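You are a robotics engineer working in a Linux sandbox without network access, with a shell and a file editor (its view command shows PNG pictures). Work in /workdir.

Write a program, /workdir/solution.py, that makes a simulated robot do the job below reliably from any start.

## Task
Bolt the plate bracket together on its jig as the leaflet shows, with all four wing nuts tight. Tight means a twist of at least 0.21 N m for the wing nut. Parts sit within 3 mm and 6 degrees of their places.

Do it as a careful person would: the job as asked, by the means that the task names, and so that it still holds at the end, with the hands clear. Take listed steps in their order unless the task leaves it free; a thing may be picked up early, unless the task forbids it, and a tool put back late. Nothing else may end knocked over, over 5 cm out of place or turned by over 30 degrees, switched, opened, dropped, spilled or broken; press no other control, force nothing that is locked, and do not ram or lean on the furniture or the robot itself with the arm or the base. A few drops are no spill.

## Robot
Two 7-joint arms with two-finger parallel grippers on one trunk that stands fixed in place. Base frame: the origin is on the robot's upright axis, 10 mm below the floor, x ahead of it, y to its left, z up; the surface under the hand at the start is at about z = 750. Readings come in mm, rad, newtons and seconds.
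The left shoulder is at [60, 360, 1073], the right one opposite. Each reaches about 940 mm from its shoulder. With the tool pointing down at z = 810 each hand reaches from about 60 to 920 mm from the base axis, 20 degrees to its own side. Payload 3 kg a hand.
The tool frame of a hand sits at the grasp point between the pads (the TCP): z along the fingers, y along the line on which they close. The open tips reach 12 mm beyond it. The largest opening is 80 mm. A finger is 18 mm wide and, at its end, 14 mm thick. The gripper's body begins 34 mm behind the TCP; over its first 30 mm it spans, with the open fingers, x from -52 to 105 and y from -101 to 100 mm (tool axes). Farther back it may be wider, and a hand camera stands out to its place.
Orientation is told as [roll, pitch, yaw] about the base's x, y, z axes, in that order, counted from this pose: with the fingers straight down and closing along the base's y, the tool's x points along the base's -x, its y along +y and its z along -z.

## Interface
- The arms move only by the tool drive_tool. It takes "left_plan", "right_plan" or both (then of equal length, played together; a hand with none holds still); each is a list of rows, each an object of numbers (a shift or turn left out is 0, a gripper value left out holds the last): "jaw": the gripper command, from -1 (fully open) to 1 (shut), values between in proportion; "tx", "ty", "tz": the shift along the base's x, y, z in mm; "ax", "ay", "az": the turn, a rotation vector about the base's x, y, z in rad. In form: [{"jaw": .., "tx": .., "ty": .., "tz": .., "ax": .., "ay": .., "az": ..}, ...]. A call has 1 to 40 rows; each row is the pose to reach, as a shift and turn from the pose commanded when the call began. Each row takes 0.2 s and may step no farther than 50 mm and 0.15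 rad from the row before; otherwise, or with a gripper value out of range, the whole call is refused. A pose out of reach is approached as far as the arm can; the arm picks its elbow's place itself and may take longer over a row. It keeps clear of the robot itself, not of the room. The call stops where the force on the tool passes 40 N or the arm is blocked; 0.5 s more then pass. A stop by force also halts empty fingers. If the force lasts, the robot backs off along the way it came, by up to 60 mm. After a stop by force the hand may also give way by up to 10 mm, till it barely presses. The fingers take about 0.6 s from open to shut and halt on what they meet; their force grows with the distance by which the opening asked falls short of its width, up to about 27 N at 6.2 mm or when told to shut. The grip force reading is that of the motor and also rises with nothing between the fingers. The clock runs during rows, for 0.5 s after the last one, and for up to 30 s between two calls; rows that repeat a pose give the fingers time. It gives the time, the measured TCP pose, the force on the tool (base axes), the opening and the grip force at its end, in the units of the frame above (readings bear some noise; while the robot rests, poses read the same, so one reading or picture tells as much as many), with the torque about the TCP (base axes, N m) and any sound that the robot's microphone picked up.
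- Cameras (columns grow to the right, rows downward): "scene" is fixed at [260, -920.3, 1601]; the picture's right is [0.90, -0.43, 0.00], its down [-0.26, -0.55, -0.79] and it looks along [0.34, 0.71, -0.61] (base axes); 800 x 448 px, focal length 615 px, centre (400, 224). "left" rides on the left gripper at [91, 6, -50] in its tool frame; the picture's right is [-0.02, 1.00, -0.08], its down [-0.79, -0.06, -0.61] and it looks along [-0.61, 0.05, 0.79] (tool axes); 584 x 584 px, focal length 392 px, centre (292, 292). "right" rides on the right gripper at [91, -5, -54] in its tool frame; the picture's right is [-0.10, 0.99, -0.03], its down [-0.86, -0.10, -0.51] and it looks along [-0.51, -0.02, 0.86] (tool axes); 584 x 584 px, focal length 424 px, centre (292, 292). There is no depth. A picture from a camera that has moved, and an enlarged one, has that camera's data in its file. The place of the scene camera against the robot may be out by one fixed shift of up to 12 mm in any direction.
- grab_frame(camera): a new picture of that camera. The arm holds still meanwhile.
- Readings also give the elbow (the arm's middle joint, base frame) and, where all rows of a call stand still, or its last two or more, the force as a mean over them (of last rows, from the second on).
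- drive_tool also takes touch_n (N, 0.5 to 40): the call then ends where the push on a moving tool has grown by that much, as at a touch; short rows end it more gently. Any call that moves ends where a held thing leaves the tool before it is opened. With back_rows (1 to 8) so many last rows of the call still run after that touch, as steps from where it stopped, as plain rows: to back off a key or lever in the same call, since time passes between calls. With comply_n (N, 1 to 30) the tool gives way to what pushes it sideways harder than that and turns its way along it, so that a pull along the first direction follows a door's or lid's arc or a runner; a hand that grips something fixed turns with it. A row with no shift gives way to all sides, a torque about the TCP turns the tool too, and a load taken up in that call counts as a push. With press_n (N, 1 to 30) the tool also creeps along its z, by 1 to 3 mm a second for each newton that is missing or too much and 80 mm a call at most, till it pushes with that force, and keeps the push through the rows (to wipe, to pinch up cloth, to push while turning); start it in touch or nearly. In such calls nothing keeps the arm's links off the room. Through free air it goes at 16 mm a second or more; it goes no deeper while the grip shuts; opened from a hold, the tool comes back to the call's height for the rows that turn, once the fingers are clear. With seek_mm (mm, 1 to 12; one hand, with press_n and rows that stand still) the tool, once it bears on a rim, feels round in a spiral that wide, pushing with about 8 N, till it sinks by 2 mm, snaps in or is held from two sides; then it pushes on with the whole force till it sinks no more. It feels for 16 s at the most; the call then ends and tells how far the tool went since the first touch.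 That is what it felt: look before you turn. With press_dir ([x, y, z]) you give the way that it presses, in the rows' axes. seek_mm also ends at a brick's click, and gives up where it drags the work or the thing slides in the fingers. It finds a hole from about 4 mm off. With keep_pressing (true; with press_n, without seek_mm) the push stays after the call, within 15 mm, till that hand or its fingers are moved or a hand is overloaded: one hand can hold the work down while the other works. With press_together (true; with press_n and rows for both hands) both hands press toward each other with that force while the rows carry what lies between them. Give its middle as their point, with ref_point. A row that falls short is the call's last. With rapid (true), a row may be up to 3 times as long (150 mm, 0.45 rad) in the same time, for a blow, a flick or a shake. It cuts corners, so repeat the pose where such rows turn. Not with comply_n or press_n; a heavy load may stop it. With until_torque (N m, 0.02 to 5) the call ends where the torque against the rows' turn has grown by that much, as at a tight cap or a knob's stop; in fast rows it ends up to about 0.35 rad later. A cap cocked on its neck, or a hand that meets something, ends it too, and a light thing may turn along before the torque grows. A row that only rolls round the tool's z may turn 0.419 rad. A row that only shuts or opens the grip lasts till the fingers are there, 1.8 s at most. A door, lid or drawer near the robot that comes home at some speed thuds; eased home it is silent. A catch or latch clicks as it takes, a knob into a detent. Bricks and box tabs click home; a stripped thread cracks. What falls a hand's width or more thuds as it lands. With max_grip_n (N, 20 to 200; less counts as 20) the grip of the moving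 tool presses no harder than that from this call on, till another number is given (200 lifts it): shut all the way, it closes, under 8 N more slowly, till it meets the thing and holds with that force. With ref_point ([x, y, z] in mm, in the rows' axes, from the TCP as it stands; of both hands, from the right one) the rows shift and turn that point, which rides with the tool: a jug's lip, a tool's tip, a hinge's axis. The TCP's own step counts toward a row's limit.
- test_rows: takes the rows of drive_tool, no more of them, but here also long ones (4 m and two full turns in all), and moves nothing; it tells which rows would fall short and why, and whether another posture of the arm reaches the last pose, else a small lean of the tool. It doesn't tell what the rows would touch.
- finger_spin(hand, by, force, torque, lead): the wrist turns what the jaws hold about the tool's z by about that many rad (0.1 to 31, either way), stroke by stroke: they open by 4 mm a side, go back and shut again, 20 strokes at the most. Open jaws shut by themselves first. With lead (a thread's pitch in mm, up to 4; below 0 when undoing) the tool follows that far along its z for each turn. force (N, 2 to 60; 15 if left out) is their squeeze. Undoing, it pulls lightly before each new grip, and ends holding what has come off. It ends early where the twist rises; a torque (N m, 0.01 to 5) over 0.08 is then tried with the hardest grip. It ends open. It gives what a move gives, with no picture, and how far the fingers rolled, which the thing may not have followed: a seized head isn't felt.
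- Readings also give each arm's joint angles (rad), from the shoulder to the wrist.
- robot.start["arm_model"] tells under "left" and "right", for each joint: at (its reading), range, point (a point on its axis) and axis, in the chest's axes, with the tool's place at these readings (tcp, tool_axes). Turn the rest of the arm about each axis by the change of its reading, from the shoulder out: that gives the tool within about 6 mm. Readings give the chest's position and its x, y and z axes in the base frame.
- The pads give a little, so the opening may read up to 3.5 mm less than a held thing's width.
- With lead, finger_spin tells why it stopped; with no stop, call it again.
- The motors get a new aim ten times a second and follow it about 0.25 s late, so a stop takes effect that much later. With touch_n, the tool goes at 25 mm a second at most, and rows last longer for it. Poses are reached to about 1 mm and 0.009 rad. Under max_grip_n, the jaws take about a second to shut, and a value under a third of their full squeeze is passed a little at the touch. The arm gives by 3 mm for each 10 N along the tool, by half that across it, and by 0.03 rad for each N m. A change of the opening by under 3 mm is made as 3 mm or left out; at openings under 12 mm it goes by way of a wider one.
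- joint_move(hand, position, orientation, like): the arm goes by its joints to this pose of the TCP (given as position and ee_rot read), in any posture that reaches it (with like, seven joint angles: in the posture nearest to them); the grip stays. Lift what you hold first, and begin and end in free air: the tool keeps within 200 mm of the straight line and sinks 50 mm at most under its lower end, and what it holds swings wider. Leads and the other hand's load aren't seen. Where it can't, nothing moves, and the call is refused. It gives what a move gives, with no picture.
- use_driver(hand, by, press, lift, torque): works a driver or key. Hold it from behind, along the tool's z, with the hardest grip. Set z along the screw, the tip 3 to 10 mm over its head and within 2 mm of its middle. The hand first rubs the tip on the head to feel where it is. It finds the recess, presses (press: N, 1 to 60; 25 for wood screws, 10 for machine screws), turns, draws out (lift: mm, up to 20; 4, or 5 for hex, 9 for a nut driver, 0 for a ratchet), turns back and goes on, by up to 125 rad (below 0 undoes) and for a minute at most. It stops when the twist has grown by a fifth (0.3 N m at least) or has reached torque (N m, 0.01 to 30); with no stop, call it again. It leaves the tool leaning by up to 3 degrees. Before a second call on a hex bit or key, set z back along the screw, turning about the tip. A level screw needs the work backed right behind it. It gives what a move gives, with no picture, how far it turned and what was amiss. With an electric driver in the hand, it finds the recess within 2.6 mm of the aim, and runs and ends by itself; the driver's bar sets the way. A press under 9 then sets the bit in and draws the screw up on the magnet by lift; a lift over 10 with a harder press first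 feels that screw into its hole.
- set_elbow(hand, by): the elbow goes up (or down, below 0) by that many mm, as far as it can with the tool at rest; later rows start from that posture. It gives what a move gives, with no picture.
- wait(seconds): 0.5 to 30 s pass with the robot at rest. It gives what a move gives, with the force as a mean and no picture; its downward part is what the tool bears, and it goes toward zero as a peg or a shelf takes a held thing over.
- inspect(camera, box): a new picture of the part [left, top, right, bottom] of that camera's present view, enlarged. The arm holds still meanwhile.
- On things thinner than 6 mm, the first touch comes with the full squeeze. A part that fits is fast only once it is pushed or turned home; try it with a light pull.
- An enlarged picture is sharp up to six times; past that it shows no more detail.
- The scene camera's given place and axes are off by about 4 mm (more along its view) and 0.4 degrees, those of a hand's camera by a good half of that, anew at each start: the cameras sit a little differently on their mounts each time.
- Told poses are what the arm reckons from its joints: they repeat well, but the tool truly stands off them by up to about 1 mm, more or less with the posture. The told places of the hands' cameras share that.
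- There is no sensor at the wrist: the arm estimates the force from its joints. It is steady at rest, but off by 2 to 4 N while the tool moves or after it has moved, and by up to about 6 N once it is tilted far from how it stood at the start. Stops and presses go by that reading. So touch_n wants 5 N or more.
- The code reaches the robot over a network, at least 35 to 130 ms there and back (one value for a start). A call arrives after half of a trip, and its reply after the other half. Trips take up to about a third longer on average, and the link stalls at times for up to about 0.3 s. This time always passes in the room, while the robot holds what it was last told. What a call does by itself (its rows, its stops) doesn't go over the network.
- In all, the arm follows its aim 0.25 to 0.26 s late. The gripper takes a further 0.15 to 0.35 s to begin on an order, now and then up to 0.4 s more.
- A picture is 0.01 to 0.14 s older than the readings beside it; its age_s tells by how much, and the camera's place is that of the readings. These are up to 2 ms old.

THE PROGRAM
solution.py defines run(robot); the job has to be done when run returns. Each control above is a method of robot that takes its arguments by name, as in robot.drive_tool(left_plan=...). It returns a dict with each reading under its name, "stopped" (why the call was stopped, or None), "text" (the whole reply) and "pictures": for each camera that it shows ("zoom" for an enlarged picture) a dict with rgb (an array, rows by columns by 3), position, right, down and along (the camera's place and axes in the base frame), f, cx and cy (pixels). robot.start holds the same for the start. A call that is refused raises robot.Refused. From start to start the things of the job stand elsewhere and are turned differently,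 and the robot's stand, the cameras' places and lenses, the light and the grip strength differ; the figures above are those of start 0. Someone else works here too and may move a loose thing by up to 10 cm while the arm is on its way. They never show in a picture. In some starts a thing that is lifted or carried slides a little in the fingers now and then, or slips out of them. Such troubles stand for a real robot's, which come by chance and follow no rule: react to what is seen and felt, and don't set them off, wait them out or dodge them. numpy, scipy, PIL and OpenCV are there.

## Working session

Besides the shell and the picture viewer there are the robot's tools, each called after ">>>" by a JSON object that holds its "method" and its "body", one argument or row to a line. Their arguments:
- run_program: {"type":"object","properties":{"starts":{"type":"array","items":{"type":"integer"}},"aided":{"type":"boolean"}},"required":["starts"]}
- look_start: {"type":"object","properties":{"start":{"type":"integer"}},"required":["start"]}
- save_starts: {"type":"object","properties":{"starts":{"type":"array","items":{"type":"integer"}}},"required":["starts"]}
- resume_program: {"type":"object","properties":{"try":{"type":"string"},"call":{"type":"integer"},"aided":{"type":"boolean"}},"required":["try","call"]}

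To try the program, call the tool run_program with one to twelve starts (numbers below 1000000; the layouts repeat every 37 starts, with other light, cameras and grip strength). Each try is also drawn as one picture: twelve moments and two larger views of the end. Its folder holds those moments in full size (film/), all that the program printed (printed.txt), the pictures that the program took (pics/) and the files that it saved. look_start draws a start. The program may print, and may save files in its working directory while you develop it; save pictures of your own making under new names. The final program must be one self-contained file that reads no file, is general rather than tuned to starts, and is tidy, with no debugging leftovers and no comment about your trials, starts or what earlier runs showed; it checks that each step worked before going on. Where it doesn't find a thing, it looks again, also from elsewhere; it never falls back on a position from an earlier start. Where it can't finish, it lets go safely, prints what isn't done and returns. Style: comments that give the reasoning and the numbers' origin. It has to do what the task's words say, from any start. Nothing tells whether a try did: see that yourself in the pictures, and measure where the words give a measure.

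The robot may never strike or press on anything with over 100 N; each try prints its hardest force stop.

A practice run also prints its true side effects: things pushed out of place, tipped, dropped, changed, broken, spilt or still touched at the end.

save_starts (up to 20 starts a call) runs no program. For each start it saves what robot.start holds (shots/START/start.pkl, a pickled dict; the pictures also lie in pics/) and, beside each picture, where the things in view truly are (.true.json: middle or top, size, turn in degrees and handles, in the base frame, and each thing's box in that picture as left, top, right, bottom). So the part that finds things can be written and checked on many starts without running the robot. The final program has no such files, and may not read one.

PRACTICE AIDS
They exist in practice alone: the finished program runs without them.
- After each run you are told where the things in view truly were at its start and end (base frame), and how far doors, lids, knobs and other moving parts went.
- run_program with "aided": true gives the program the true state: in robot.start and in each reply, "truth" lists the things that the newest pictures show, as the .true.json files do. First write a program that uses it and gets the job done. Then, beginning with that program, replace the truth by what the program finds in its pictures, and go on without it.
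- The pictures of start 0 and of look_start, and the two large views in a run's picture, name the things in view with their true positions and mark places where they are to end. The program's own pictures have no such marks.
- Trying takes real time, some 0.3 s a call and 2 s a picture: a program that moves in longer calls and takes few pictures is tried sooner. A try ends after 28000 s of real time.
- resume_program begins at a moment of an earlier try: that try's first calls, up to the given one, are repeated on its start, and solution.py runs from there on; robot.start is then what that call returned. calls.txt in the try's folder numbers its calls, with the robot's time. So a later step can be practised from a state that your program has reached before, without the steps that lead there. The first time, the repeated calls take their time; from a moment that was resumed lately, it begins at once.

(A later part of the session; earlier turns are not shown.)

```bash
cd /workdir && ls && wc -l src/*.py && cat src/a_base.py src/b_shape.py src/c_kit.py
```

```text
build.sh
dev.py
e1.py
e2.py
e3.py
e4.py
e5.py
e6.py
e7.py
e8.py
ed.py
extra.py
lg
lib0.py
m1.py
mont.py
ortho.py
p1.py
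pics
runs
shots
slips.py
solution.py
src
st.py
start0
t1.py
t10.py
t11.py
t12.py
t13.py
t14.py
t15.py
t2.py
t3.py
t4.py
t5.py
t6.py
t7.py
t8.py
t9.py
tmp
tr
x0.py
x1.py
zdebug.py
    84 src/a_base.py
    89 src/b_shape.py
   154 src/c_kit.py
   292 src/d_view.py
   198 src/e_arm.py
   201 src/f_bench.py
   285 src/g_plan.py
   297 src/h_look.py
   272 src/i_job.py
   199 src/j_run.py
  2071 total
import collections
import contextlib
import copy
import functools
import itertools

import cv2
import numpy as np
from scipy.optimize import least_squares, linprog
from scipy.spatial.transform import Rotation

# ---------------------------------------------------------------------------
# Poses: 4x4 matrices in the base frame, mm and rad.
# ---------------------------------------------------------------------------

UP = np.array([0.0, 0.0, 1.0])
DEG = np.pi / 180


def shift(x, y=None, z=None):
    pose = np.eye(4)
    pose[:3, 3] = x if y is None else (x, y, z)
    return pose


def turn(x, y=None, z=None):
    pose = np.eye(4)
    pose[:3, :3] = cv2.Rodrigues(np.array(x if y is None else (x, y, z), float))[0]
    return pose


def inverse(pose):
    back = np.eye(4)
    back[:3, :3] = pose[:3, :3].T
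    back[:3, 3] = -pose[:3, :3].T @ pose[:3, 3]
    return back


def apply(pose, points):
    return np.asarray(points, float) @ pose[:3, :3].T + pose[:3, 3]


def rotvec(pose):
    return Rotation.from_matrix(pose[:3, :3]).as_rotvec()


def placed(pose, point):
    """The pose's orientation at another point."""
    pose = pose.copy()
    pose[:3, 3] = point
    return pose


def about(point, rotation):
    """The motion that turns things about a point."""
    return shift(point) @ rotation @ shift(-np.asarray(point))


def unit(vector):
    return vector / np.maximum(np.linalg.norm(vector, axis=-1, keepdims=True), 1e-9)


def wrap(angle, period=2 * np.pi):
    return (angle + period / 2) % period - period / 2


def heading(vector):
    return np.arctan2(vector[1], vector[0])


def tilt(pose):
    return np.arccos(np.clip(pose[2, 2], -1, 1))


def aligning(a, b):
    """The shortest turn that takes direction a to direction b."""
    axis = np.cross(a, b)
    return turn(unit(axis) * np.arctan2(np.linalg.norm(axis), np.dot(a, b)))


DOWN = turn(0, np.pi, 0)  # fingers straight down, hand camera on the robot's side
YAWS = [turn(0, 0, k * 15 * DEG) for k in range(24)]


# ---------------------------------------------------------------------------
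# Shapes: unions of convex solids, with the edges that a camera can see.
# ---------------------------------------------------------------------------

def ring(radius, z, corners=24, x=0.0, y=0.0):
    angles = np.arange(corners) * 2 * np.pi / corners
    return np.c_[x + radius * np.cos(angles), y + radius * np.sin(angles), np.full(corners, z)]


def oblong(half_x, half_y, z, radius=0.0, x=0.0, y=0.0):
    """A rectangle, its corners rounded by the radius."""
    points = []
    for quarter, (sx, sy) in enumerate(((1, 1), (-1, 1), (-1, -1), (1, -1))):
        for angle in (quarter + np.linspace(0, 1, 5 if radius else 1)) * np.pi / 2:
            points.append((x + sx * (half_x - radius) + radius * np.cos(angle),
                           y + sy * (half_y - radius) + radius * np.sin(angle), z))
    return np.array(points)


def prism(outline, height):
    return outline, outline + height * UP


def block(xs, ys, zs):
    return prism(oblong(np.ptp(xs) / 2, np.ptp(ys) / 2, min(zs), 0, np.mean(xs), np.mean(ys)), np.ptp(zs))


class Shape:
    """Solids are pairs of outlines joined corner by corner. Rims are outlines
    drawn on a face (the mouths of holes), each with that face's normal."""

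    def __init__(self, solids, rims=(), spacing=0.8):
        self.solids, self.spacing = solids, spacing
        self.planes = []
        edges = []
        for low, high in solids:
            middle = (low.mean(0) + high.mean(0)) / 2
            low_next, high_next = np.roll(low, -1, 0), np.roll(high, -1, 0)
            sides = unit(np.cross(low_next - low, high - low))
            sides *= np.sign(np.sum(sides * (low - middle), 1))[:, None]
            cap = unit(np.cross(low, low_next).sum(0))
            cap *= np.sign(cap @ (high[0] - middle))
            self.planes.append((np.vstack([sides, cap, -cap]),
                                np.r_[np.sum(sides * low, 1), cap @ high[0], -cap @ low[0]]))
            for i, side in enumerate(sides):
                edges += [(low[i], low_next[i], side, -cap), (high[i], high_next[i], side, cap),
                          (low[i], high[i], side, sides[i - 1])]
        for outline, normal in rims:
            edges += [(a, b, normal, np.zeros(3)) for a, b in zip(outline, np.roll(outline, -1, 0))]
        samples = []
        for a, b, one, other in edges:
            count = max(1, round(np.linalg.norm(b - a) / spacing))
            samples += [(a + (b - a) * (k + 0.5) / count, unit(b - a), one, other) for k in range(count)]
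        self.points, self.tangents, self.one, self.other = np.array(samples).transpose(1, 0, 2)
        self.sharp = np.sum(self.one * self.other, 1) < np.cos(40 * DEG)
        self.corners = np.vstack([np.vstack(solid) for solid in solids])
        self.middle = (self.corners.min(0) + self.corners.max(0)) / 2
        self.radius = np.linalg.norm(self.corners - self.middle, axis=1).max()

    def hides(self, points, eye):
        """Which points have a solid between them and the eye (all in the shape's frame)."""
        hidden = np.zeros(len(points), bool)
        for normals, offsets in self.planes:
            room = offsets - 0.03 - points @ normals.T  # shrunk, so that no edge hides itself
            rate = (eye - points) @ normals.T
            crossing = room / np.where(np.abs(rate) < 1e-9, 1e-9, rate)
            hidden |= np.where(rate < 0, crossing, 0).max(1) < np.where(rate < 0, 1, crossing).min(1)
        return hidden

    def distance(self, points):
        """A lower bound of each point's distance from the shape; below 0 inside."""
        return np.min([(points @ normals.T - offsets).max(1) for normals, offsets in self.planes], 0)

    def edges(self, pose, eye):
        """Points and tangents of the outline and the creases seen from the eye."""
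        eye = apply(inverse(pose), eye)
        one = np.sum((eye - self.points) * self.one, 1) > 0
        other = np.sum((eye - self.points) * self.other, 1) > 0
        seen = np.flatnonzero((one ^ other) | (self.sharp & one & other))
        seen = seen[~self.hides(self.points[seen], eye)]
        # Edges seen end-on would crowd into a few pixels and count many times over.
        cells = np.round(unit(self.points[seen] - eye) * np.linalg.norm(self.middle - eye) / (0.7 * self.spacing))
        seen = seen[np.sort(np.unique(cells @ (1, 1e4, 1e8), return_index=True)[1])]
        return apply(pose, self.points[seen]), self.tangents[seen] @ pose[:3, :3].T

    def ragged(self, pose):
        return False


# ---------------------------------------------------------------------------
# The kit, measured in close-up pictures. A part's frame has its origin in the
# middle of its foot and z up as it is assembled. The board's frame lies on the
# board's top under the middle of the jig, y along the row of sockets.
# ---------------------------------------------------------------------------

HEX = 1 / np.sqrt(3)  # a hexagon's corner radius for each mm across its flats
STATIONS = (-90.0, -30.0, 30.0, 90.0)  # sockets along the jig, holes along the plates
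TABLE = -9.0
TABLE_EDGE = -255.0
TABLE_END = 580.0
JIG_TOP = 10.0
SOCKET_TOP = 21.6
SOCKET_FLOOR = 17.8
REST_TOP = 14.0
PEG_TOP = 9.7
BOLT_LENGTH = 38.8
PITCH = 1.0  # of an M6 thread
PEGS = [shift(-86, -170 - 58 * k, 0) for k in range(4)]
WOOD_RINGS = [shift(55, -170 - 58 * k, 0) for k in range(4)]
CRADLES = [shift(-136, 0, REST_TOP)] + [shift(-40, y, REST_TOP) @ turn(0, 0, np.pi / 2) for y in (200, 310)]
RESTS = [cradle @ shift(0, y, -REST_TOP) for cradle in CRADLES for y in (-60, 60)]  # two bear each sheet
LABEL = oblong(9, 60, 0, 0, -210.5)
SLOT_RIMS = [oblong(2.5, 15, 3, 2.4, x, y) for x in (-17, 17) for y in (-60, 60)]
WING = np.array([(4, 1.1), (10.9, 3.3), (16.1, 11.1), (15.3, 14.8), (13.4, 16.5), (9.1, 15.9), (4, 6.1)])


def tube(radius, bore, height):
    """The solid and the two rims of a bored cylinder."""
    return [prism(ring(radius, 0), height)], [(ring(bore, 0), -UP), (ring(bore, height), UP)]


def sheet(thickness, slots):
    holes = [ring(3.6, thickness, 24, 0, y) for y in STATIONS]
    return Shape([prism(oblong(28, 104, 0, 9), thickness)], [(rim, UP) for rim in holes + slots], 2.0)


def wing_nut():
    hub, rims = tube(6.5, 3.25, 8.0)
    wings = [tuple(np.c_[side * WING[:, 0], np.full(len(WING), y), WING[:, 1]] for y in (-1.27, 1.27))
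             for side in (1, -1)]
    return Shape(hub + wings, rims)


def bolt_end(length, radius=3.0):
    """The chamfered end of a bolt's shank, as far as it stands out."""
    chamfer = ring(radius, BOLT_LENGTH + 2 - radius)
    return [(ring(radius, BOLT_LENGTH - length), chamfer), (chamfer, ring(2, BOLT_LENGTH))]


class BoltShape(Shape):
    """A camera sees into a lying bolt's thread: the outline is ragged, and slimmer on average."""

    def __init__(self):
        head = [prism(ring(10 * HEX, 0, 6), 3.9)]
        super().__init__(head + bolt_end(BOLT_LENGTH - 3.9))
        self.slim = Shape(head + bolt_end(BOLT_LENGTH - 3.9, 2.7))

    def ragged(self, pose):
        return abs(pose[2, 2]) < 0.8

    def edges(self, pose, eye):
        return self.slim.edges(pose, eye) if self.ragged(pose) else super().edges(pose, eye)

    @staticmethod
    def thread(pose, eye):
        """Points all over the shank, and the way that the thread runs there."""
        across = np.tile(unit(np.cross(pose[:3, 2], pose[:3, 3] - eye)), (70, 1))
        axis = apply(pose, np.outer(np.linspace(6, BOLT_LENGTH - 2, 70), UP))
        return axis + np.resize((-1.6, 0, 1.6), (70, 1)) * across, across


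def leaflet():
    """A card that leans back, with the frame and the dark panel that are printed on it."""
    lean = turn(0, -60 * DEG, 0)
    drawn = [oblong(133, 205, 0, 0, 141), oblong(34, 92.5, 0, 0, 46, -102.5)]
    return Shape([tuple(apply(lean, face) for face in block((0, 305), (-214, 214), (-1, 0)))],
                 [(apply(lean, outline), lean[:3, 2]) for outline in drawn], 6)


BOARD = Shape([block((-225, 104), (-389, 389), (TABLE, 0))], [(LABEL, UP)], 2)
JIG = Shape([block((-45, 45), (-120, 120), (0, JIG_TOP))]
            + [prism(ring(10.4, JIG_TOP, 24, 0, y), SOCKET_TOP - JIG_TOP) for y in STATIONS], spacing=4)
SOCKET = Shape([prism(ring(10.4, JIG_TOP), SOCKET_TOP - JIG_TOP)], [(ring(10.6 * HEX, SOCKET_TOP, 6), UP)], 0.6)
WOOD_RING = Shape(*tube(11, 6.5, 5))
PEG = Shape([prism(ring(5.3, 0), PEG_TOP), prism(ring(2.3, PEG_TOP), 2)])
REST = Shape([block((-24, 24), (-5, 5), (0, REST_TOP))])
LEAFLET = leaflet()
SLOTS = Shape([prism(rim, 0.01) for rim in SLOT_RIMS], spacing=2)
BOLT_TIP = Shape(bolt_end(6), spacing=0.4)
# Bolt and washer are of one metal, so the bolt's end alone is hard to make out on it.
BOLT_IN_WASHER = Shape(bolt_end(6.4) + [prism(ring(9, BOLT_LENGTH - 8), 1.6)], [(ring(3.3, BOLT_LENGTH - 6.4), UP)], 0.5)


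class Kind:
    """A kind of part: how many there are, in how many turns about its axis it looks the
    same (24 for round), and how else it can lie or lean, as (tilt, roll) in degrees."""

    def __init__(self, name, shape, count, fold, lying=(), leaning=()):
        self.name, self.shape, self.count, self.fold = name, shape, count, fold
        self.height = shape.corners[:, 2].max()
        yaws = [turn(0, 0, yaw * DEG) for yaw in np.arange(0, 360, 7.5 if self.height > 30 else 15)]
        self.standing = [self.resting(yaw) for yaw in YAWS[:24 // fold]]
        self.lying, self.leaning = ([self.resting(yaw @ turn(0, lean * DEG, 0) @ turn(0, 0, roll * DEG))
                                     for lean, roll in attitudes for yaw in yaws] for attitudes in (lying, leaning))
        self.steady_tilts = np.array([0] + [lean * DEG for lean, _ in lying])

    def rests_level(self, pose, slack=8):
        """Whether the part could stay in this attitude on a level top, give or take so many degrees."""
        return np.abs(self.steady_tilts - tilt(pose)).min() < slack * DEG

    def resting(self, attitude):
        """The pose with its middle over the origin and its lowest point on z = 0."""
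        pose = placed(attitude, 0) @ shift(-self.shape.middle)
        return shift(0, 0, -apply(pose, self.shape.corners)[:, 2].min()) @ pose


BOLT = Kind("bolt", BoltShape(), 4, 6, [(93.4, 30)], [(lean, 30) for lean in (20, 45, 70, 116, 140, 165)])
PLATE = Kind("plate", sheet(3, SLOT_RIMS), 2, 2)
LINER = Kind("liner", sheet(5, []), 1, 2)
SPACER = Kind("spacer", Shape(*tube(9, 3.5, 16)), 4, 24, [(90, 0)], [(lean, 0) for lean in range(15, 90, 15)])
WASHER = Kind("washer", Shape(*tube(9, 3.3, 1.6)), 4, 24, [], [(lean, 0) for lean in range(15, 75, 15)])
NUT = Kind("wing nut", wing_nut(), 4, 2,  # it rests on its hub and one wing, both wings, or the wings alone
           [(90, 73), (90, 90), (90, 107), (120, 90), (180, 0)],
           itertools.product(range(20, 161, 28), range(0, 180, 30)))
SHEETS, SMALL_PARTS = (PLATE, LINER), (BOLT, SPACER, WASHER, NUT)

# A part that is there has about 0.85 of its edges borne out; clutter seldom gives more than 0.45.
HINTED, SEEN, SURE = 0.38, 0.5, 0.72


class Part:
    def __init__(self, kind, pose, support, eye=None):
        self.kind, self.shape, self.pose, self.support = kind, kind.shape, pose, support
        self.eye = eye  # as long as it has been seen from one place only
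        self.seat = None  # once it is fitted
        self.staged = False  # set down by the robot where it is easy to take
        self.failed_grips = []
        self.stuck = False  # no way to move it was found

    @property
    def middle(self):
        return apply(self.pose, self.shape.middle)

    @property
    def certain(self):
        """Whether one view is proof enough of it."""
        return self.support > SURE and self.kind.rests_level(self.pose)

    @property
    def upright(self):
        return tilt(self.pose) < 25 * DEG or self.kind in (PLATE, LINER, WASHER)
```

```bash
cd /workdir && cat src/g_plan.py
```

```text
# ---------------------------------------------------------------------------
# Choosing how to take a part and where to put it. Costs are 0 for what is
# easy and grow by about 1 with each thing that is close to failing.
# ---------------------------------------------------------------------------

FIT, STAND, SHIFT = "fit", "stand up", "shift"
WING_EDGES = np.array([(15.0, 0, 9.2), (7.7, 0, 13.4)])  # facing points on the two long edges of a wing
WING_PADS = np.array([3.0, 0, 5.2])  # from there to the pads' middles, so that they clear the hub by 3 mm
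PLAY = 4.0  # between each open finger and the part
DODGES = ([(0, 0, 0)], [(0, 0, 10), (0, 0, 18)], list(itertools.product((-7, -4, 4, 7), (0,), (0, 18))),
          list(itertools.product((-3, 0, 3), (-14, 14), (0, 18))))  # tried in turn; see grips
Pinch = collections.namedtuple("Pinch", "ends bite leans uses risk pads", defaults=[0, 0])
Grip = collections.namedtuple("Grip", "cost arm tool width opening uses")
Move = collections.namedtuple("Move", "cost part grip use")
Nudge = collections.namedtuple("Nudge", "arm tool way press")


def pinches(part):
    """The ways to take a part: the two points that the pads meet, how far past them the
    fingertips should reach, the leans (degrees) about that line, what it is good for, a
    cost for its risk, and how far from those points the pads' middles are to be."""
    kind, pose = part.kind, part.pose
    wide = (0, 6, -6, 13, -13, 22, -22, 32, -32)

    def across(z, width, direction):
        return apply(pose, (0, 0, z)) + np.outer((-0.5, 0.5), width * direction)

    if kind in SHEETS:
        return [Pinch(across(kind.height / 2, 56, pose[:3, 0]) + along * pose[:3, 1],
                      7 if kind is PLATE else 4, wide[:5], (SHIFT,) if along else (FIT, SHIFT))
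                for along in range(-88, 89, 22)]
    if kind is NUT:
        tips, hub = across(11.8, 32.2, pose[:3, 0]), Pinch(across(4, 13, pose[:3, 1]), 3, wide, (SHIFT,))
        if part.upright:
            return [Pinch(tips, 7, (0,), (FIT, SHIFT)), Pinch(tips, 7, wide[1:], (SHIFT,)), hub]
        # On its hub's side a nut rolls till one tip touches the board, and that tip may slip under
        # the finger. The raised wing, taken across its nearly parallel edges, is the safer hold.
        risk = 3 if abs(pose[2, 2]) < 0.3 else 0
        found = [Pinch(tips, 14, (0,), (STAND,), risk), Pinch(tips, 7, wide, (SHIFT,), risk), hub]
        for side in (1, -1):
            wing = pose @ np.diag([side, side, 1, 1])
            found += [Pinch(apply(wing, WING_EDGES), 7, (0, -8, -14), (STAND, SHIFT), 2 * (wing[2, 0] < -0.1),
                            wing[:3, :3] @ WING_PADS),
                      Pinch(across(8.2, 16.5, pose[:3, 2]) + 7 * wing[:3, 0], 6, wide, (SHIFT,), 1)]
        return found
    if part.upright:
        z, width, bite = {BOLT: (32, 6, 7), SPACER: (10, 18, 6), WASHER: (0.8, 18, 3)}[kind]
        return [Pinch(across(z, width, yaw[:3, 0]), bite, wide, (FIT, SHIFT)) for yaw in YAWS[:12]]
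    side = unit(np.cross(pose[:3, 2], UP))
    if kind is BOLT:
        return [Pinch(across(28, 6, side), 6, (-24, -28, -32), (STAND,))] + [
            Pinch(across(z, width, direction), 5, wide, (SHIFT,)) for z, width, direction
            in ((18, 6, side), (30, 6, side), (2, 11.5, side), (BOLT_LENGTH / 2, BOLT_LENGTH, pose[:3, 2]))]
    return [Pinch(across(8, 18, side), 7, wide, (STAND, SHIFT)), Pinch(across(8, 16, pose[:3, 2]), 5, wide, (SHIFT,))]


def crowding(relief, tool, fingers):
    """The cost of how near the hand comes to other things."""
    gap = relief.clearance(apply(tool, BODY_SKIN), 6)
    if gap < 2:
        return np.inf
    return np.interp(gap, (2, 10), (1, 0)) + 0.4 * sum(relief.clearance(fingers, margin) < -1 for margin in (3, 6))


def within_reach(arm, tool):
    """The cost of a pose and the pose, leaned outward by the few degrees that the pads
    forgive if the arm can't take it otherwise."""
    for lean in range(8):
        axis = np.cross(unit((tool[:3, 3] - arm.shoulder) * (1, 1, 0)), UP)
        pose = about(tool[:3, 3], turn(axis * lean * DEG)) @ tool if lean else tool
        strain = arm.strain(pose)
        if np.isfinite(strain) or not 760 < np.linalg.norm((tool[:3, 3] - arm.shoulder)[:2]) < 960:
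            break
    return strain + 0.5 * lean, pose


def grips(part, arms, relief, dodges):
    """The grips in which the arms can take a part, the best first. To get at a part that lies
    against or across something, a dodge moves the pads sideways (mm), turns them (degrees),
    or cants the hand along with the part's slope (by up to so many degrees)."""
    found = []
    for pinch, flip, play, dodge in itertools.product(pinches(part), (1, -1), (PLAY, PLAY / 2), dodges):
        offset, skew, cant = np.multiply(dodge, (1, DEG, DEG))
        line = flip * (pinch.ends[1] - pinch.ends[0])
        slope = np.arcsin(unit(line)[2])
        cant = np.clip(slope, -cant, cant)
        if abs(slope - cant) > 32 * DEG:  # steeper than friction holds
            continue
        width = np.linalg.norm(line) * np.cos(slope - cant)
        depth = pinch.bite + width / 2 * np.tan(abs(slope - cant)) - FINGERTIP
        opening = max(14, round(width + 2 * play))  # smaller openings can't be set directly
        sweep = np.vstack([finger_skin(round(width)), finger_skin(opening)])
        square = shift(pinch.ends.mean(0) + pinch.pads) @ turn(0, 0, heading(line) + skew - np.pi / 2) @ turn(cant, 0, 0)
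        uses = [use for use in pinch.uses if use == SHIFT or not any(dodge)]
        for lean in pinch.leans if uses else ():
            # On a leaning pad the low corner reaches deepest; what is stood up sticks out foot first.
            aside = 0 if part.upright else 4 if lean < -15 else -4 if lean > 15 or pinch.uses == (STAND,) else 0
            tool = square @ turn(0, lean * DEG, 0) @ DOWN @ shift(offset - aside, 0, depth)
            # The fingertips may just touch what the part lies on.
            tool[2, 3] += max(0, -0.8 - relief.clearance(apply(tool, sweep), round(play / 2)))
            ends = apply(inverse(tool), pinch.ends)
            bite = min(FINGERTIP - ends[:, 2].max(), PAD - np.abs(ends[:, 0]).max())
            if bite < 0.7:
                continue
            cost = (pinch.risk + crowding(relief, tool, apply(tool, sweep)) + np.interp(bite, (0.7, 3), (1.5, 0))
                    + np.interp(abs(slope - cant) / DEG, (20, 32), (0, 4))
                    + (PLAY - play) / 2 + (abs(lean) / 20 if part.upright or STAND not in pinch.uses else 0)
                    + np.interp(np.linalg.norm(pinch.ends.mean(0) - part.middle), (20, 90), (0, 2))
                    + sum(np.linalg.norm(tool - failed) < 3 and tool[:3, 0] @ failed[:3, 0] > 0.9
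                          for failed in part.failed_grips))
            for arm in arms:
                strain, pose = within_reach(arm, tool)
                if np.isfinite(cost + strain):
                    found.append(Grip(cost + strain, arm, pose, width, opening, uses))
    return sorted(found, key=lambda grip: grip.cost)


class Planner:
    """Plans for one part, whose seat is a pose in the board's frame."""

    def __init__(self, bench, arms, part, seat, others=None):
        self.bench, self.arms, self.part, self.seat = bench, arms, part, seat
        self.relief = bench.relief(bench.parts(without=part) if others is None else others)

    def spots(self):
        """Free places to set the part down, with costs, for an arm that can then fit it."""
        board, kind = self.bench.board, self.part.kind
        goal = apply(board, self.seat[:3, 3])
        fitter = min(self.arms, key=lambda arm: np.linalg.norm(goal - arm.shoulder))
        if kind is WASHER:  # on a rest its rim stands free for the fingers
            points, radii = [apply(board @ rest, (x, 0, REST_TOP)) for rest in RESTS for x in (-10, 10)], (12, 30)
        else:
            points, radii = apply(board, grid(380, 20)), (22, 44)
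        free = self.relief.heights < points[0][2] + 0.5
        if kind is not WASHER:
            free &= self.relief.heights > self.bench.level - 0.5
        room = cv2.distanceTransform(free.astype(np.uint8), cv2.DIST_L2, 3)
        spots = []
        for point in points:
            radius = room[tuple((point[:2] - Relief.CORNER).astype(int))]
            cost = np.interp(radius, radii, (2, 0), left=np.inf) + within_reach(fitter, fitter.posed(point))[0]
            if np.isfinite(cost):
                spots.append((cost + np.linalg.norm(point - (goal + self.part.middle) / 2) / 500, point))
        return sorted(spots, key=lambda spot: spot[0])

    def fittings(self, arm, hold):
        """Poses of the tool that bring the part onto its seat; a nut with the wrist wound back for a long turn."""
        kind, seat = self.part.kind, self.bench.board @ self.seat
        if kind is NUT:
            return [(0, seat @ turn(0, 0, arm.wound_back - arm.attitude(seat @ inverse(hold))[1]) @ inverse(hold))]
        return [(0, seat @ yaw @ inverse(hold)) for yaw in YAWS[::24 // kind.fold]]

    def set_downs(self, arm, tool, hold, use):
        """Poses of the tool that set the part down: level as it was taken, or tipped about
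        the fingers' line toward upright. The hand's body stops that tipping near 55 degrees;
        the part falls the rest of the way by itself, if it is well short of the angle at
        which it would topple back: 47 degrees for a nut or spacer, 18 for a bolt."""
        kind = self.part.kind
        if kind in SHEETS:
            poses = [self.bench.board @ cradle @ yaw for cradle in CRADLES for yaw in YAWS[::12]]
            slant = rotvec(aligning(-hold[2, :3], UP))  # in the fingers; the hand may have no room to level all of it
            return [(2 * share, shift(0, 0, 0.5 + 24 * share * np.linalg.norm(slant)) @ pose @ turn(share * slant) @ inverse(hold))
                    for share in (0, 0.3, 0.6) for pose in poses if self.relief.clearance(apply(pose, SHEET_FACE), 6) > -1]
        tips = [(1, np.eye(4))]
        if self.part.upright:
            tips.append((0, aligning((tool @ hold)[:3, 2], UP)))
        if use == STAND:
            axis = (tool @ hold)[:3, 2] * (np.sign(hold[0, 2]) if kind is SPACER else 1)
            whole = np.arctan2(abs(np.cross(axis, UP) @ tool[:3, 1]), axis[2])
            most = (9 if kind is BOLT else 38) * DEG
            tips = [turn(tool[:3, 1] * (whole - short)) for short in np.linspace(0.2, 1, 9) * most]
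            shares = [np.arccos(tip[2, :3] @ axis) / most for tip in tips]
            tips = [(3 * share ** 3, tip) for share, tip in zip(shares, tips) if 0.35 < share < 1.01]
            # From upside down a nut takes several goes, by way of the other attitudes in which it rests.
            tips += [(2 + steady, turn(tool[:3, 1] * (whole - steady - 4 * DEG)))
                     for steady in set(kind.steady_tilts) if 0 < steady < np.arccos(axis[2]) - 20 * DEG]
        options = []
        for extra, tip in tips:
            for yaw in YAWS[::2]:
                pose = kind.resting(yaw @ tip @ tool @ hold)
                # Lying with its foot away from the robot, a part is easiest to stand up.
                askew = 0 if use == STAND or self.part.upright else 1 + pose[0, 2]
                options.append((extra + askew, pose @ inverse(hold)))
        spots = [(cost, point) for cost, point in self.spots if np.linalg.norm((point - arm.shoulder)[:2]) < 810][:60]
        return ((cost + extra, shift(point + 0.5 * UP) @ pose) for (cost, point), (extra, pose)
                in sorted(itertools.product(spots, options), key=lambda pair: pair[0][0] + pair[1][0]))

    def release(self, grip, hold, use, bound=np.inf):
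        """The cost and the tool's pose of the best place to let go, if it costs less than the bound."""
        if use == STAND and self.part.kind is not SPACER and hold[0, 2] < -0.2:
            return np.inf, None  # that would tip the camera into the board
        if use == FIT and self.seat[1, 3] not in grip.arm.stations and len(grip.arm.stations) < len(STATIONS):
            return np.inf, None
        sweep = np.vstack([finger_skin(round(grip.width)), finger_skin(round(grip.width + 2 * PLAY))])
        best = np.inf, None
        for cost, tool in self.fittings(grip.arm, hold) if use == FIT else self.set_downs(grip.arm, grip.tool, hold, use):
            if cost > min(bound, best[0]) - 0.1:
                break
            strain, tool = within_reach(grip.arm, tool) if use == FIT else (grip.arm.strain(tool), tool)
            if cost + strain >= min(bound, best[0]):
                continue
            fall = max(0, 0.5 - self.relief.clearance(apply(tool, sweep), 1))
            if fall > 5:
                continue
            tool = shift(0, 0, fall) @ tool
            swing = abs(grip.arm.attitude(tool)[1] - grip.arm.attitude(grip.tool)[1])
            cost += strain + fall / 5 + swing / 20 + crowding(self.relief, tool, apply(tool, sweep))
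            if cost < min(bound, best[0]):
                best = cost, tool
        return best

    def move(self, arms, uses):
        """The best next move with the part: the one that gets on with the job, unless
        setting it down at a better place first makes that much easier."""
        part, best = self.part, Move(np.inf, self.part, None, None)
        for dodges in DODGES:
            options = grips(part, arms, self.relief, dodges)
            for use, grip in itertools.product(uses, options):
                detour = 0 if use != SHIFT else 20 if part.staged else 3
                if use in grip.uses and detour + grip.cost < best.cost - 0.3:
                    hold = inverse(grip.tool) @ part.pose
                    cost = detour + grip.cost + self.release(grip, hold, use, best.cost - detour - grip.cost)[0]
                    if cost < best.cost:
                        best = Move(cost, part, grip, use)
            if best.cost < 7:
                break
        return best

    def slides(self, least):
        """Free paths on which the part can slide: first the shortest ones to where it can be taken, then the longest."""
        part, paths = self.part, []
        points = apply(part.pose, part.shape.points[::3])
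        for length, yaw in itertools.product((20, 40, 70, 110), YAWS[::6 if part.kind in SHEETS else 2]):
            way = (turn(0, 0, heading(part.pose[:3, 1])) @ yaw)[:3, 0] * length
            path = np.linspace(0 * way, way, 1 + length // 3)
            # It may graze things by 2 mm, and go on lying under what it lies under now.
            beneath = np.min([self.relief.under(points + path[:, None] + aside) for aside in ring(2.5, 0, 4)], 0)
            sunk = points[:, 2] + 2 < beneath
            if np.mean(sunk & ~sunk[0], 1).max() < 0.01 and self.bench.on_table(points + way).all():
                pose = shift(path[-3]) @ part.pose  # the fingers start a little behind it
                moved = Part(part.kind, self.relief.laid(pose) if part.kind in SHEETS else pose, part.support)
                costs = [grip.cost for grip in grips(moved, self.arms, self.relief, DODGES[0] + DODGES[1])]
                from_jig = np.linalg.norm(moved.middle - self.bench.board[:3, 3])
                paths.append((min(costs) + length / 30 if costs and length >= least else 30 - (length + from_jig) / 60, path))
        return [path for _, path in sorted(paths, key=lambda entry: entry[0])]

    def pushes(self, own, path):
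        """Poses of the shut fingers squarely behind the part, as low as the path allows."""
        part, ahead = self.part, turn(0, 0, heading(path[-1]))
        for aside, yaw in itertools.product((0, 3, -3, 6, -6, 9, -9), YAWS[::6]):
            tool = shift(part.middle) @ ahead @ shift(0, aside, 0) @ yaw @ DOWN
            while own.clearance(apply(tool, SHUT_TIPS), 4) < 0:
                tool = shift(-ahead[:3, 0]) @ tool
            tool[2, 3] = self.relief.under(apply(tool, SHUT_TIPS) + path[:, None], 2).max() + 0.3 + FINGERTIP
            if np.percentile(own.under(apply(tool, SHUT_TIPS) + 14 * ahead[:3, 0]), 90) > tool[2, 3] - FINGERTIP + 2.5:
                yield tool, None

    def drags(self, own, path):
        """Poses of the shut fingers on top of the part, nearest to its middle first. Not for
        what may bear on the stack: 1 N on its edge tips it."""
        part, found = self.part, []
        for yaw, aside in itertools.product(YAWS, grid(24, 2)) if own.heights.max() < self.bench.level + SOCKET_TOP else ():
            tool = shift(part.middle + aside) @ turn(0, 0, heading(path[-1])) @ yaw @ DOWN
            tips = apply(tool, SHUT_TIPS)
            tops = own.under(tips)
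            borne = tops > tops.max() - 0.5
            if borne.sum() > 1 and tops.max() > self.relief.under(tips + path[:, None], 2).max() + 0.5:
                tool[2, 3] = tops.max() + FINGERTIP
                found.append((np.linalg.norm((tips[borne].mean(0) - part.middle)[:2]) + np.linalg.norm(aside) / 5, tool))
        yield from ((tool, 5) for _, tool in sorted(found, key=lambda entry: entry[0]))

    def nudge(self, least):
        """Where the fingers can't get round the part, a push or a drag that touches nothing else."""
        own, fingers = Relief(0, [(self.part.shape, self.part.pose)]), finger_skin(0)
        for path in self.slides(least):
            for tool, press in itertools.chain(self.pushes(own, path), self.drags(own, path)):
                poses = [shift(step) @ tool for step in path]
                arm = min(self.arms, key=lambda arm: arm.strain(poses[0]) + arm.strain(poses[-1]))
                if all(arm.strain(pose) + crowding(self.relief, pose, apply(pose, fingers)) < 3
                       and self.relief.clearance(apply(pose, fingers), 2) > 0 for pose in poses):
                    return Nudge(arm, tool, path[-1], press)
        return None
```

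```bash
cd /workdir && cat src/h_look.py
```

```text
# ---------------------------------------------------------------------------
# Moving about and looking. One arm works while the other waits aside.
# ---------------------------------------------------------------------------

CRUISE = 79.0  # over the board: 6 mm above a nut on its bolt's tip, and so low that nothing can fall far


class Lookout:
    def __init__(self, robot):
        self.arms = [Arm(robot, "left"), Arm(robot, "right")]
        self.out = set(self.arms)  # the arms that aren't parked
        self.rounds = 0
        # Until the jig is found, only the table's height is known (the task gives it to 10 mm).
        self.bench = Bench(shift(700, 0, 765), shift(1000, 0, 765))

    def nearest_arm(self, point):
        return min(self.arms, key=lambda arm: np.linalg.norm(point - arm.shoulder) - 150 * (arm in self.out))

    def aloft(self, arm, pose):
        """The pose, raised till the hand and its load clear all parts and the leaflet."""
        points = apply(pose, arm.outline())
        lift = max(0, self.bench.level + CRUISE - points[:, 2].min(), 5 - self.bench.bare.clearance(points, 10))
        return shift(0, 0, lift) @ pose

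    def travel(self, arm, goal, opening=None):
        """Go to above a pose, turning the way that keeps the wrist within its range."""
        for other in self.out - {arm}:
            self.park(other)
        self.cruise(arm, goal, opening)
        if not arm.reached(arm.aim) or arm.twisted:
            self.park(arm)
            self.cruise(arm, goal, opening)
            if not arm.reached(arm.aim):
                raise Setback(f"the {arm.side} arm fell short of a pose")

    def cruise(self, arm, goal, opening=None):
        def leg(start, end):  # each a point, a lean and a roll
            way = end - start
            swing = np.linalg.norm(way[3:] + (0, 0, 0, arm.bearing(end[:3]) - arm.bearing(start[:3])))
            count = int(2 + max(np.linalg.norm(way[:3]) / 40, swing / 0.125))
            return [self.aloft(arm, arm.posed(step[:3], step[3:6], step[6])) for step in np.linspace(start, end, count)]

        self.out.add(arm)
        here, there = (np.r_[self.aloft(arm, pose)[:3, 3], np.append(*arm.attitude(pose))] for pose in (arm.aim, goal))
        path = leg(here, there)
        if not all(np.isfinite(arm.strain(pose)) for pose in path[1:-1]):  # it may be easier to stand the hand up midway
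            midway = (here + there) / 2 * (1, 1, 1, 0, 0, 0, 1)
            path = min(path, leg(here, midway) + leg(midway, there)[1:],
                       key=lambda poses: sum(np.isinf(arm.strain(pose)) for pose in poses))
        if stopped := arm.drive(path, opening, rest=2):
            raise Setback(f"the {arm.side} arm was stopped on its way: {stopped}")

    def park(self, arm):
        """Go aside and up. There a twisted arm has room to swing back."""
        x, y, _ = arm.shoulder
        pose = arm.posed(np.array([x + 380, 1.6 * y, self.bench.level + 260]))
        self.cruise(arm, pose)
        if not arm.reached(pose):  # caught at its joints' limits, it comes free only in small steps of the joints
            for joints in np.linspace(arm.joints, arm.easy_posture, 8)[1:]:
                arm.swing(self.aloft(arm, arm.tool_at(joints)), joints)
            self.cruise(arm, pose)
        if not arm.reached(pose):
            raise Setback(f"the {arm.side} arm can't be brought aside")
        if abs(arm.joints[2]) > 0.8:
            arm.swing(pose, arm.easy_posture)
        self.out.discard(arm)

    def viewpoints(self, arm, point, depth, leans=(0, 15, 30), angles=(15, 30, 42)):
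        """Poses of the tool, with costs, whose camera sees a point that lies the depth
        beyond the TCP. The tool leans outward; the angles are those of the line of sight."""
        eye, found = arm.mount[:3, 3], []
        for lean, roll, angle in itertools.product(leans, YAWS[::2], angles):
            pose = (shift(point) @ turn(0, 0, arm.bearing(point)) @ turn(0, -lean * DEG, 0) @ roll @ DOWN
                    @ shift((depth - eye[2]) * np.tan(angle * DEG) - eye[0], 0, -depth))
            cost = arm.strain(pose) + abs(lean) / 50
            if np.isfinite(cost) and self.aloft(arm, pose)[2, 3] < pose[2, 3] + 1:
                found.append((cost, pose))
        return found

    def go_to_see(self, arm, points, depth, earlier=(), part=None, **limits):
        """Go where the camera has the points in free sight, from another side than the earlier eyes."""
        middle = np.mean(points, 0)
        things = [(shape, inverse(pose)) for shape, pose in self.bench.things(self.bench.parts(without=part))
                  if np.linalg.norm(apply(pose, shape.middle) - middle) < shape.radius + 50]
        things.append((BOARD, inverse(self.bench.board)))

        def drawback(option):
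            cost, pose = option
            eye = apply(pose, arm.mount[:3, 3])
            sight = unit(eye - middle)
            hidden = np.any([shape.hides(apply(back, points), apply(back, eye)) for shape, back in things], 0)
            apart = min([np.arccos(min(1, sight @ unit(other - middle))) for other in earlier], default=np.pi)
            return (cost + arm.effort(pose) / 4 + 6 * hidden.mean() + np.interp(sight[2], (0.5, 0.8), (2, 0))
                    + np.interp(apart / DEG, (0, 25, 40), (6, 1, 0)))

        options = self.viewpoints(arm, middle, depth, **limits) or self.viewpoints(arm, middle, 2 * depth, **limits)
        if not options:
            raise Setback(f"the {arm.side} camera can't be brought to see a place")
        self.travel(arm, min(options, key=drawback)[1], None if arm.load else 70)

    def close_up(self, arm, points, margin, part=None):
        """An enlarged picture that knows which of the fitted bolts and nuts block it."""
        view = arm.look(points, margin)
        view.screens += [(other.shape, other.pose) for other in self.bench.fitted
                         if other.kind in (BOLT, NUT) and other is not part]
        return view

    def measure(self, arm, shape, guess, doubt, part=None):
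        """A thing's pose from two close views, or None if it isn't within 8 mm of the guess."""
        eyes, good = [], []
        while len(good) < 2:
            if len(eyes) == len(good) + 2 + bool(good):
                return None
            middle = apply(guess, shape.middle)
            # One view leaves the distance open: the next is searched along that line of sight.
            earlier = good[0].eye if good else part and part.eye
            shifts = [] if good else [grid(8, 0.8)]
            if earlier is not None:
                shifts.append(np.outer(np.arange(-25, 25, 0.5), unit(earlier - middle)))
            self.go_to_see(arm, (apply(guess, shape.corners[::4]) + middle) / 2 + 2 * UP, 95 + shape.radius, eyes, part)
            views = good + [self.close_up(arm, apply(guess, shape.corners), 16, part)]
            eyes.append(views[-1].eye)
            guesses = [about(middle, turn(0, 0, share * doubt[5] + end)) @ guess for share in (0, -0.5, 0.5, -1, 1)
                       for end in (0, np.pi)[:1 + shape.ragged(guess)]]  # a bolt's ends are easily mistaken
            leeway = np.multiply(doubt, (1, 1, 1 if good else 0.3, 1, 1, 1))
            pose, support = search(views, shape, guesses, np.vstack(shifts), leeway)
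            if part and 0.25 < support < SURE:
                spans = (0.15,) if part.kind.rests_level(guess) and support > SEEN else (0.5, 0.15)
                pose, support = tumble(views, shape, pose, leeway, spans)
            if support > SEEN and views[-1].support(shape, pose) > SEEN:
                guess, good = pose, views
        return fit(good, shape, guess, doubt, 1)[0]

    def locate(self, arm, part):
        """Measure where a loose part lies. If it is gone, it is struck off the list."""
        lean = 0.03 if tilt(part.pose) < 3 * DEG else 0.2
        doubt = (3, 3, 3, lean, lean, 0.03 if part.kind in SHEETS else 0.2)
        pose, part.eye = self.measure(arm, part.shape, part.pose, doubt, part), None
        if pose is None or not self.bench.settle(part, pose):
            self.bench.strike(part)
            raise Setback(f"no {part.kind.name} is where one was seen")

    def calibrate(self, arm, shape, guess):
        """Correct the camera's mount by six views of a landmark; gives the middle of its top."""
        point = apply(guess, shape.middle)
        options = [pose for cost, pose in self.viewpoints(arm, point, 120, (-25, -10, 5, 20, 35)) if cost < 1.4]

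        def difference(one, other):  # leans count most: only they show the error along the tool
            return (np.linalg.norm(one[:3, 0] - other[:3, 0]) + 2.5 * np.linalg.norm(one[:3, 2] - other[:3, 2])
                    + np.linalg.norm(apply(inverse(one), point) - apply(inverse(other), point)) / 200)

        chosen = sorted(options, key=arm.effort)[:1]
        while 0 < len(chosen) < 6:
            chosen.append(max(options, key=lambda pose: min(difference(pose, other) for other in chosen)))
        views, sightings = [], []
        for pose in sorted(chosen, key=lambda pose: arm.attitude(pose)[1]):
            self.travel(arm, pose, 70)
            view = arm.look(point, 34)
            pose, support = search([view], shape, [guess], grid(20, 0.8), (5, 5, 2, 0.001, 0.001, 0.03))
            if support > SEEN:
                views.append(view)
                sightings.append(pose)
        if len(views) < 4:
            raise Setback(f"the {arm.side} camera didn't find its landmark")
        correction, point, misses = calibrate(views, shape, sightings)
        if np.median(np.abs(misses)) > 0.3:
            raise Setback(f"the {arm.side} camera's views of its landmark disagree")
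        arm.correction = arm.correction @ correction
        return point

    def find_jig(self, arm):
        """The board's rough pose, looked for all over the table and from several places."""
        doubt = (8, 8, 4, 0.002, 0.002, 0.1)
        for x, y in ((540, 150), (540, -50), (540, 350), (440, 150), (680, 150)):
            self.travel(arm, shift(x, y, self.bench.level + 320) @ DOWN, 80)
            view = arm.look((x + 200, y, self.bench.level), 1000)
            guesses = [shift(x + 180, y, z) @ turn(0, 0, yaw * DEG) for yaw in range(-16, 17, 2) for z in (742, 756)]
            pose, support = search([view], JIG, guesses, grid(260, 4), doubt, 3, 6)
            if support > 0.6:
                return pose
        raise Setback("the jig wasn't found")

    def find_bench(self):
        """Find the board and the leaflet, calibrate both cameras and measure the sockets."""
        left, right = self.arms
        board = self.find_jig(left)
        self.bench = Bench(board, board @ shift(110, 0, TABLE))  # the leaflet at its nearest: at the board's edge
        socket = shift(0, min(STATIONS, key=lambda y: np.linalg.norm(apply(board, (0, y, 0)) - left.shoulder)), 0)
        board[:3, 3] += self.calibrate(left, SOCKET, board @ socket) - apply(board @ socket, SOCKET_TOP * UP)
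        for y in (0, 100, -60):
            self.travel(left, board @ shift(-140, y, 330) @ turn(0, -8 * DEG, 0) @ DOWN, 80)
            view = left.look(apply(board, (150, 0, 0)), 1000)
            board, _ = fit([view], JIG, board, (2, 2, 0.05, 1e-5, 1e-5, 0.1), 3)
            guesses = [board @ shift(200, 0, TABLE) @ turn(0, 0, yaw * DEG) for yaw in np.arange(-30, 30, 1.5)]
            pose, support = search([view], LEAFLET, guesses, grid(150, 3), (8, 8, 1, 0.002, 0.002, 0.1), 3)
            self.bench = Bench(board, pose if support > SEEN else board @ shift(110, 0, TABLE))
            if support > SEEN:
                break
        self.measure_sockets(left)
        self.survey(SHEETS, apply(board, (0, 250, 0)))
        self.calibrate(right, WOOD_RING, board @ WOOD_RINGS[-1])
        self.measure_sockets(right)

    def measure_sockets(self, arm):
        """Each arm misjudges its pose by up to 1 mm, so each measures the sockets that it can reach."""
        for y in STATIONS:
            guess = self.bench.board @ shift(0, y, 0)
            distances = {other: np.linalg.norm((guess[:3, 3] - other.shoulder)[:2]) for other in self.arms}
            if arm.side == "left" or distances[arm] <= max(790, min(distances.values())):
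                arm.stations[y] = self.measure(arm, SOCKET, guess, (3, 3, 1, 1e-5, 1e-5, 0.003))
                if arm.stations[y] is None:
                    raise Setback("a socket wasn't found")
        self.go_to_see(arm, apply(self.bench.board, JIG.corners[4:8]), 290, angles=(24,))
        arm.overview = arm.aim
        arm.jig_seen = self.see_jig(arm)

    def see_jig(self, arm):
        """The jig's pose from the arm's overview; the last one seen, if too much of it is covered."""
        board = self.bench.board
        view = arm.look(board[:3, 3], 200)
        view.screens += [(part.shape, part.pose) for part in self.bench.parts()]
        for reach, yaws in ((6, (0,)), (110, range(-20, 21, 2))):
            pose, support = search([view], JIG, [board @ turn(0, 0, yaw * DEG) for yaw in yaws], grid(reach, 2),
                                   (5, 5, 4, 1e-5, 1e-5, 0.05), 2)
            if support > 0.6:  # the lens errs by up to 1 %, which the fit takes for distance
                return placed(pose, view.on_level(view.project(pose[:3, 3]), self.bench.level))
        if arm.jig_seen is None:
            raise Setback("the jig wasn't seen")
        return arm.jig_seen

    def check_jig(self, arm):
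        """The board lies loose on the table, and a finger that catches on it moves it. Follow any
        move that is more than the 1 mm by which the arm's posture alone can change the view."""
        self.travel(arm, arm.overview, 70)
        motion = self.see_jig(arm) @ inverse(arm.jig_seen)
        corners = apply(self.bench.board, JIG.corners)
        if np.linalg.norm(apply(motion, corners) - corners, axis=1).max() > 1.5:
            self.bench.lay_board(motion @ self.bench.board)
            for part in self.bench.parts():
                part.pose = motion @ part.pose
            for each in self.arms:
                each.jig_seen = motion @ each.jig_seen
                each.stations = {y: motion @ pose for y, pose in each.stations.items()}

    def survey(self, kinds, near):
        """Look over the board and the table round it, tile by tile outward from a point,
        till no part of these kinds is missing. Each survey looks from another side."""
        self.rounds += 1
        bench, small = self.bench, kinds is SMALL_PARTS
        half = 75 if small else 150
        middles = ([(x, y, 0) for x in (-190, -45, 100) for y in np.arange(-504, 505, 144)] if small
                   else [(-70, y, 0) for y in (250, 0, -250)])
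        middles.sort(key=lambda middle: np.linalg.norm(apply(bench.board, middle) - near) + 500 * (abs(middle[1]) > 400))
        examined = []
        for middle in middles:
            if not bench.missing(kinds):
                return
            tile = apply(bench.board, middle + grid(half, half))
            arm = self.nearest_arm(tile[4])
            aside = tile[4] + (turn(0, 0, 2.4 * (self.rounds - 1)) @ (150, 0, 250, 0))[:3]
            try:
                self.go_to_see(arm, tile + 30 * UP, 240 if small else 340, [aside], angles=(24,))
            except Setback:
                continue
            view = arm.look(tile, 15 if small else 50)
            for part in self.examine(arm, view, examined) if small else self.sheets_in(view, tile[4]):
                with contextlib.suppress(Setback):
                    self.locate(arm, part)

    def sheets_in(self, view, place):
        """Note the plates and the liner in a view. Gives the doubtful ones."""
        doubtful = []
        while self.bench.missing(SHEETS) and (part := self.bench.identify_sheet(view, place)):
            self.bench.loose.append(part)
            doubtful += [] if part.certain else [part]
        return doubtful

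    def examine(self, arm, view, examined):
        """Note the washers on the pegs, and enlarge each other place that may hold a part. Gives the doubtful ones."""
        bench, doubtful = self.bench, []
        for peg in PEGS if bench.missing([WASHER]) else ():
            guess = bench.board @ peg @ shift(0, 0, PEG_TOP)
            if view.shows(apply(guess, WASHER.shape.corners)).all():
                part = Part(WASHER, *search([view], WASHER.shape, [guess], grid(4, 1), (3, 3, 0.5, 0.01, 0.01, 0.01)), view.eye)
                if part.support > SEEN:
                    bench.add(part)
        kinds = [kind for kind in SMALL_PARTS if sum(part.kind is kind for part in bench.fitted) < kind.count]
        while (doubtful or bench.missing(kinds)) and (place := bench.clue(view, examined)) is not None:
            examined.append(place)
            close_up = self.close_up(arm, place, 40)
            if part := bench.identify(close_up, place, kinds):
                bench.add(part)
                if not part.certain and part in bench.loose:
                    doubtful.append(part)
        return doubtful
```

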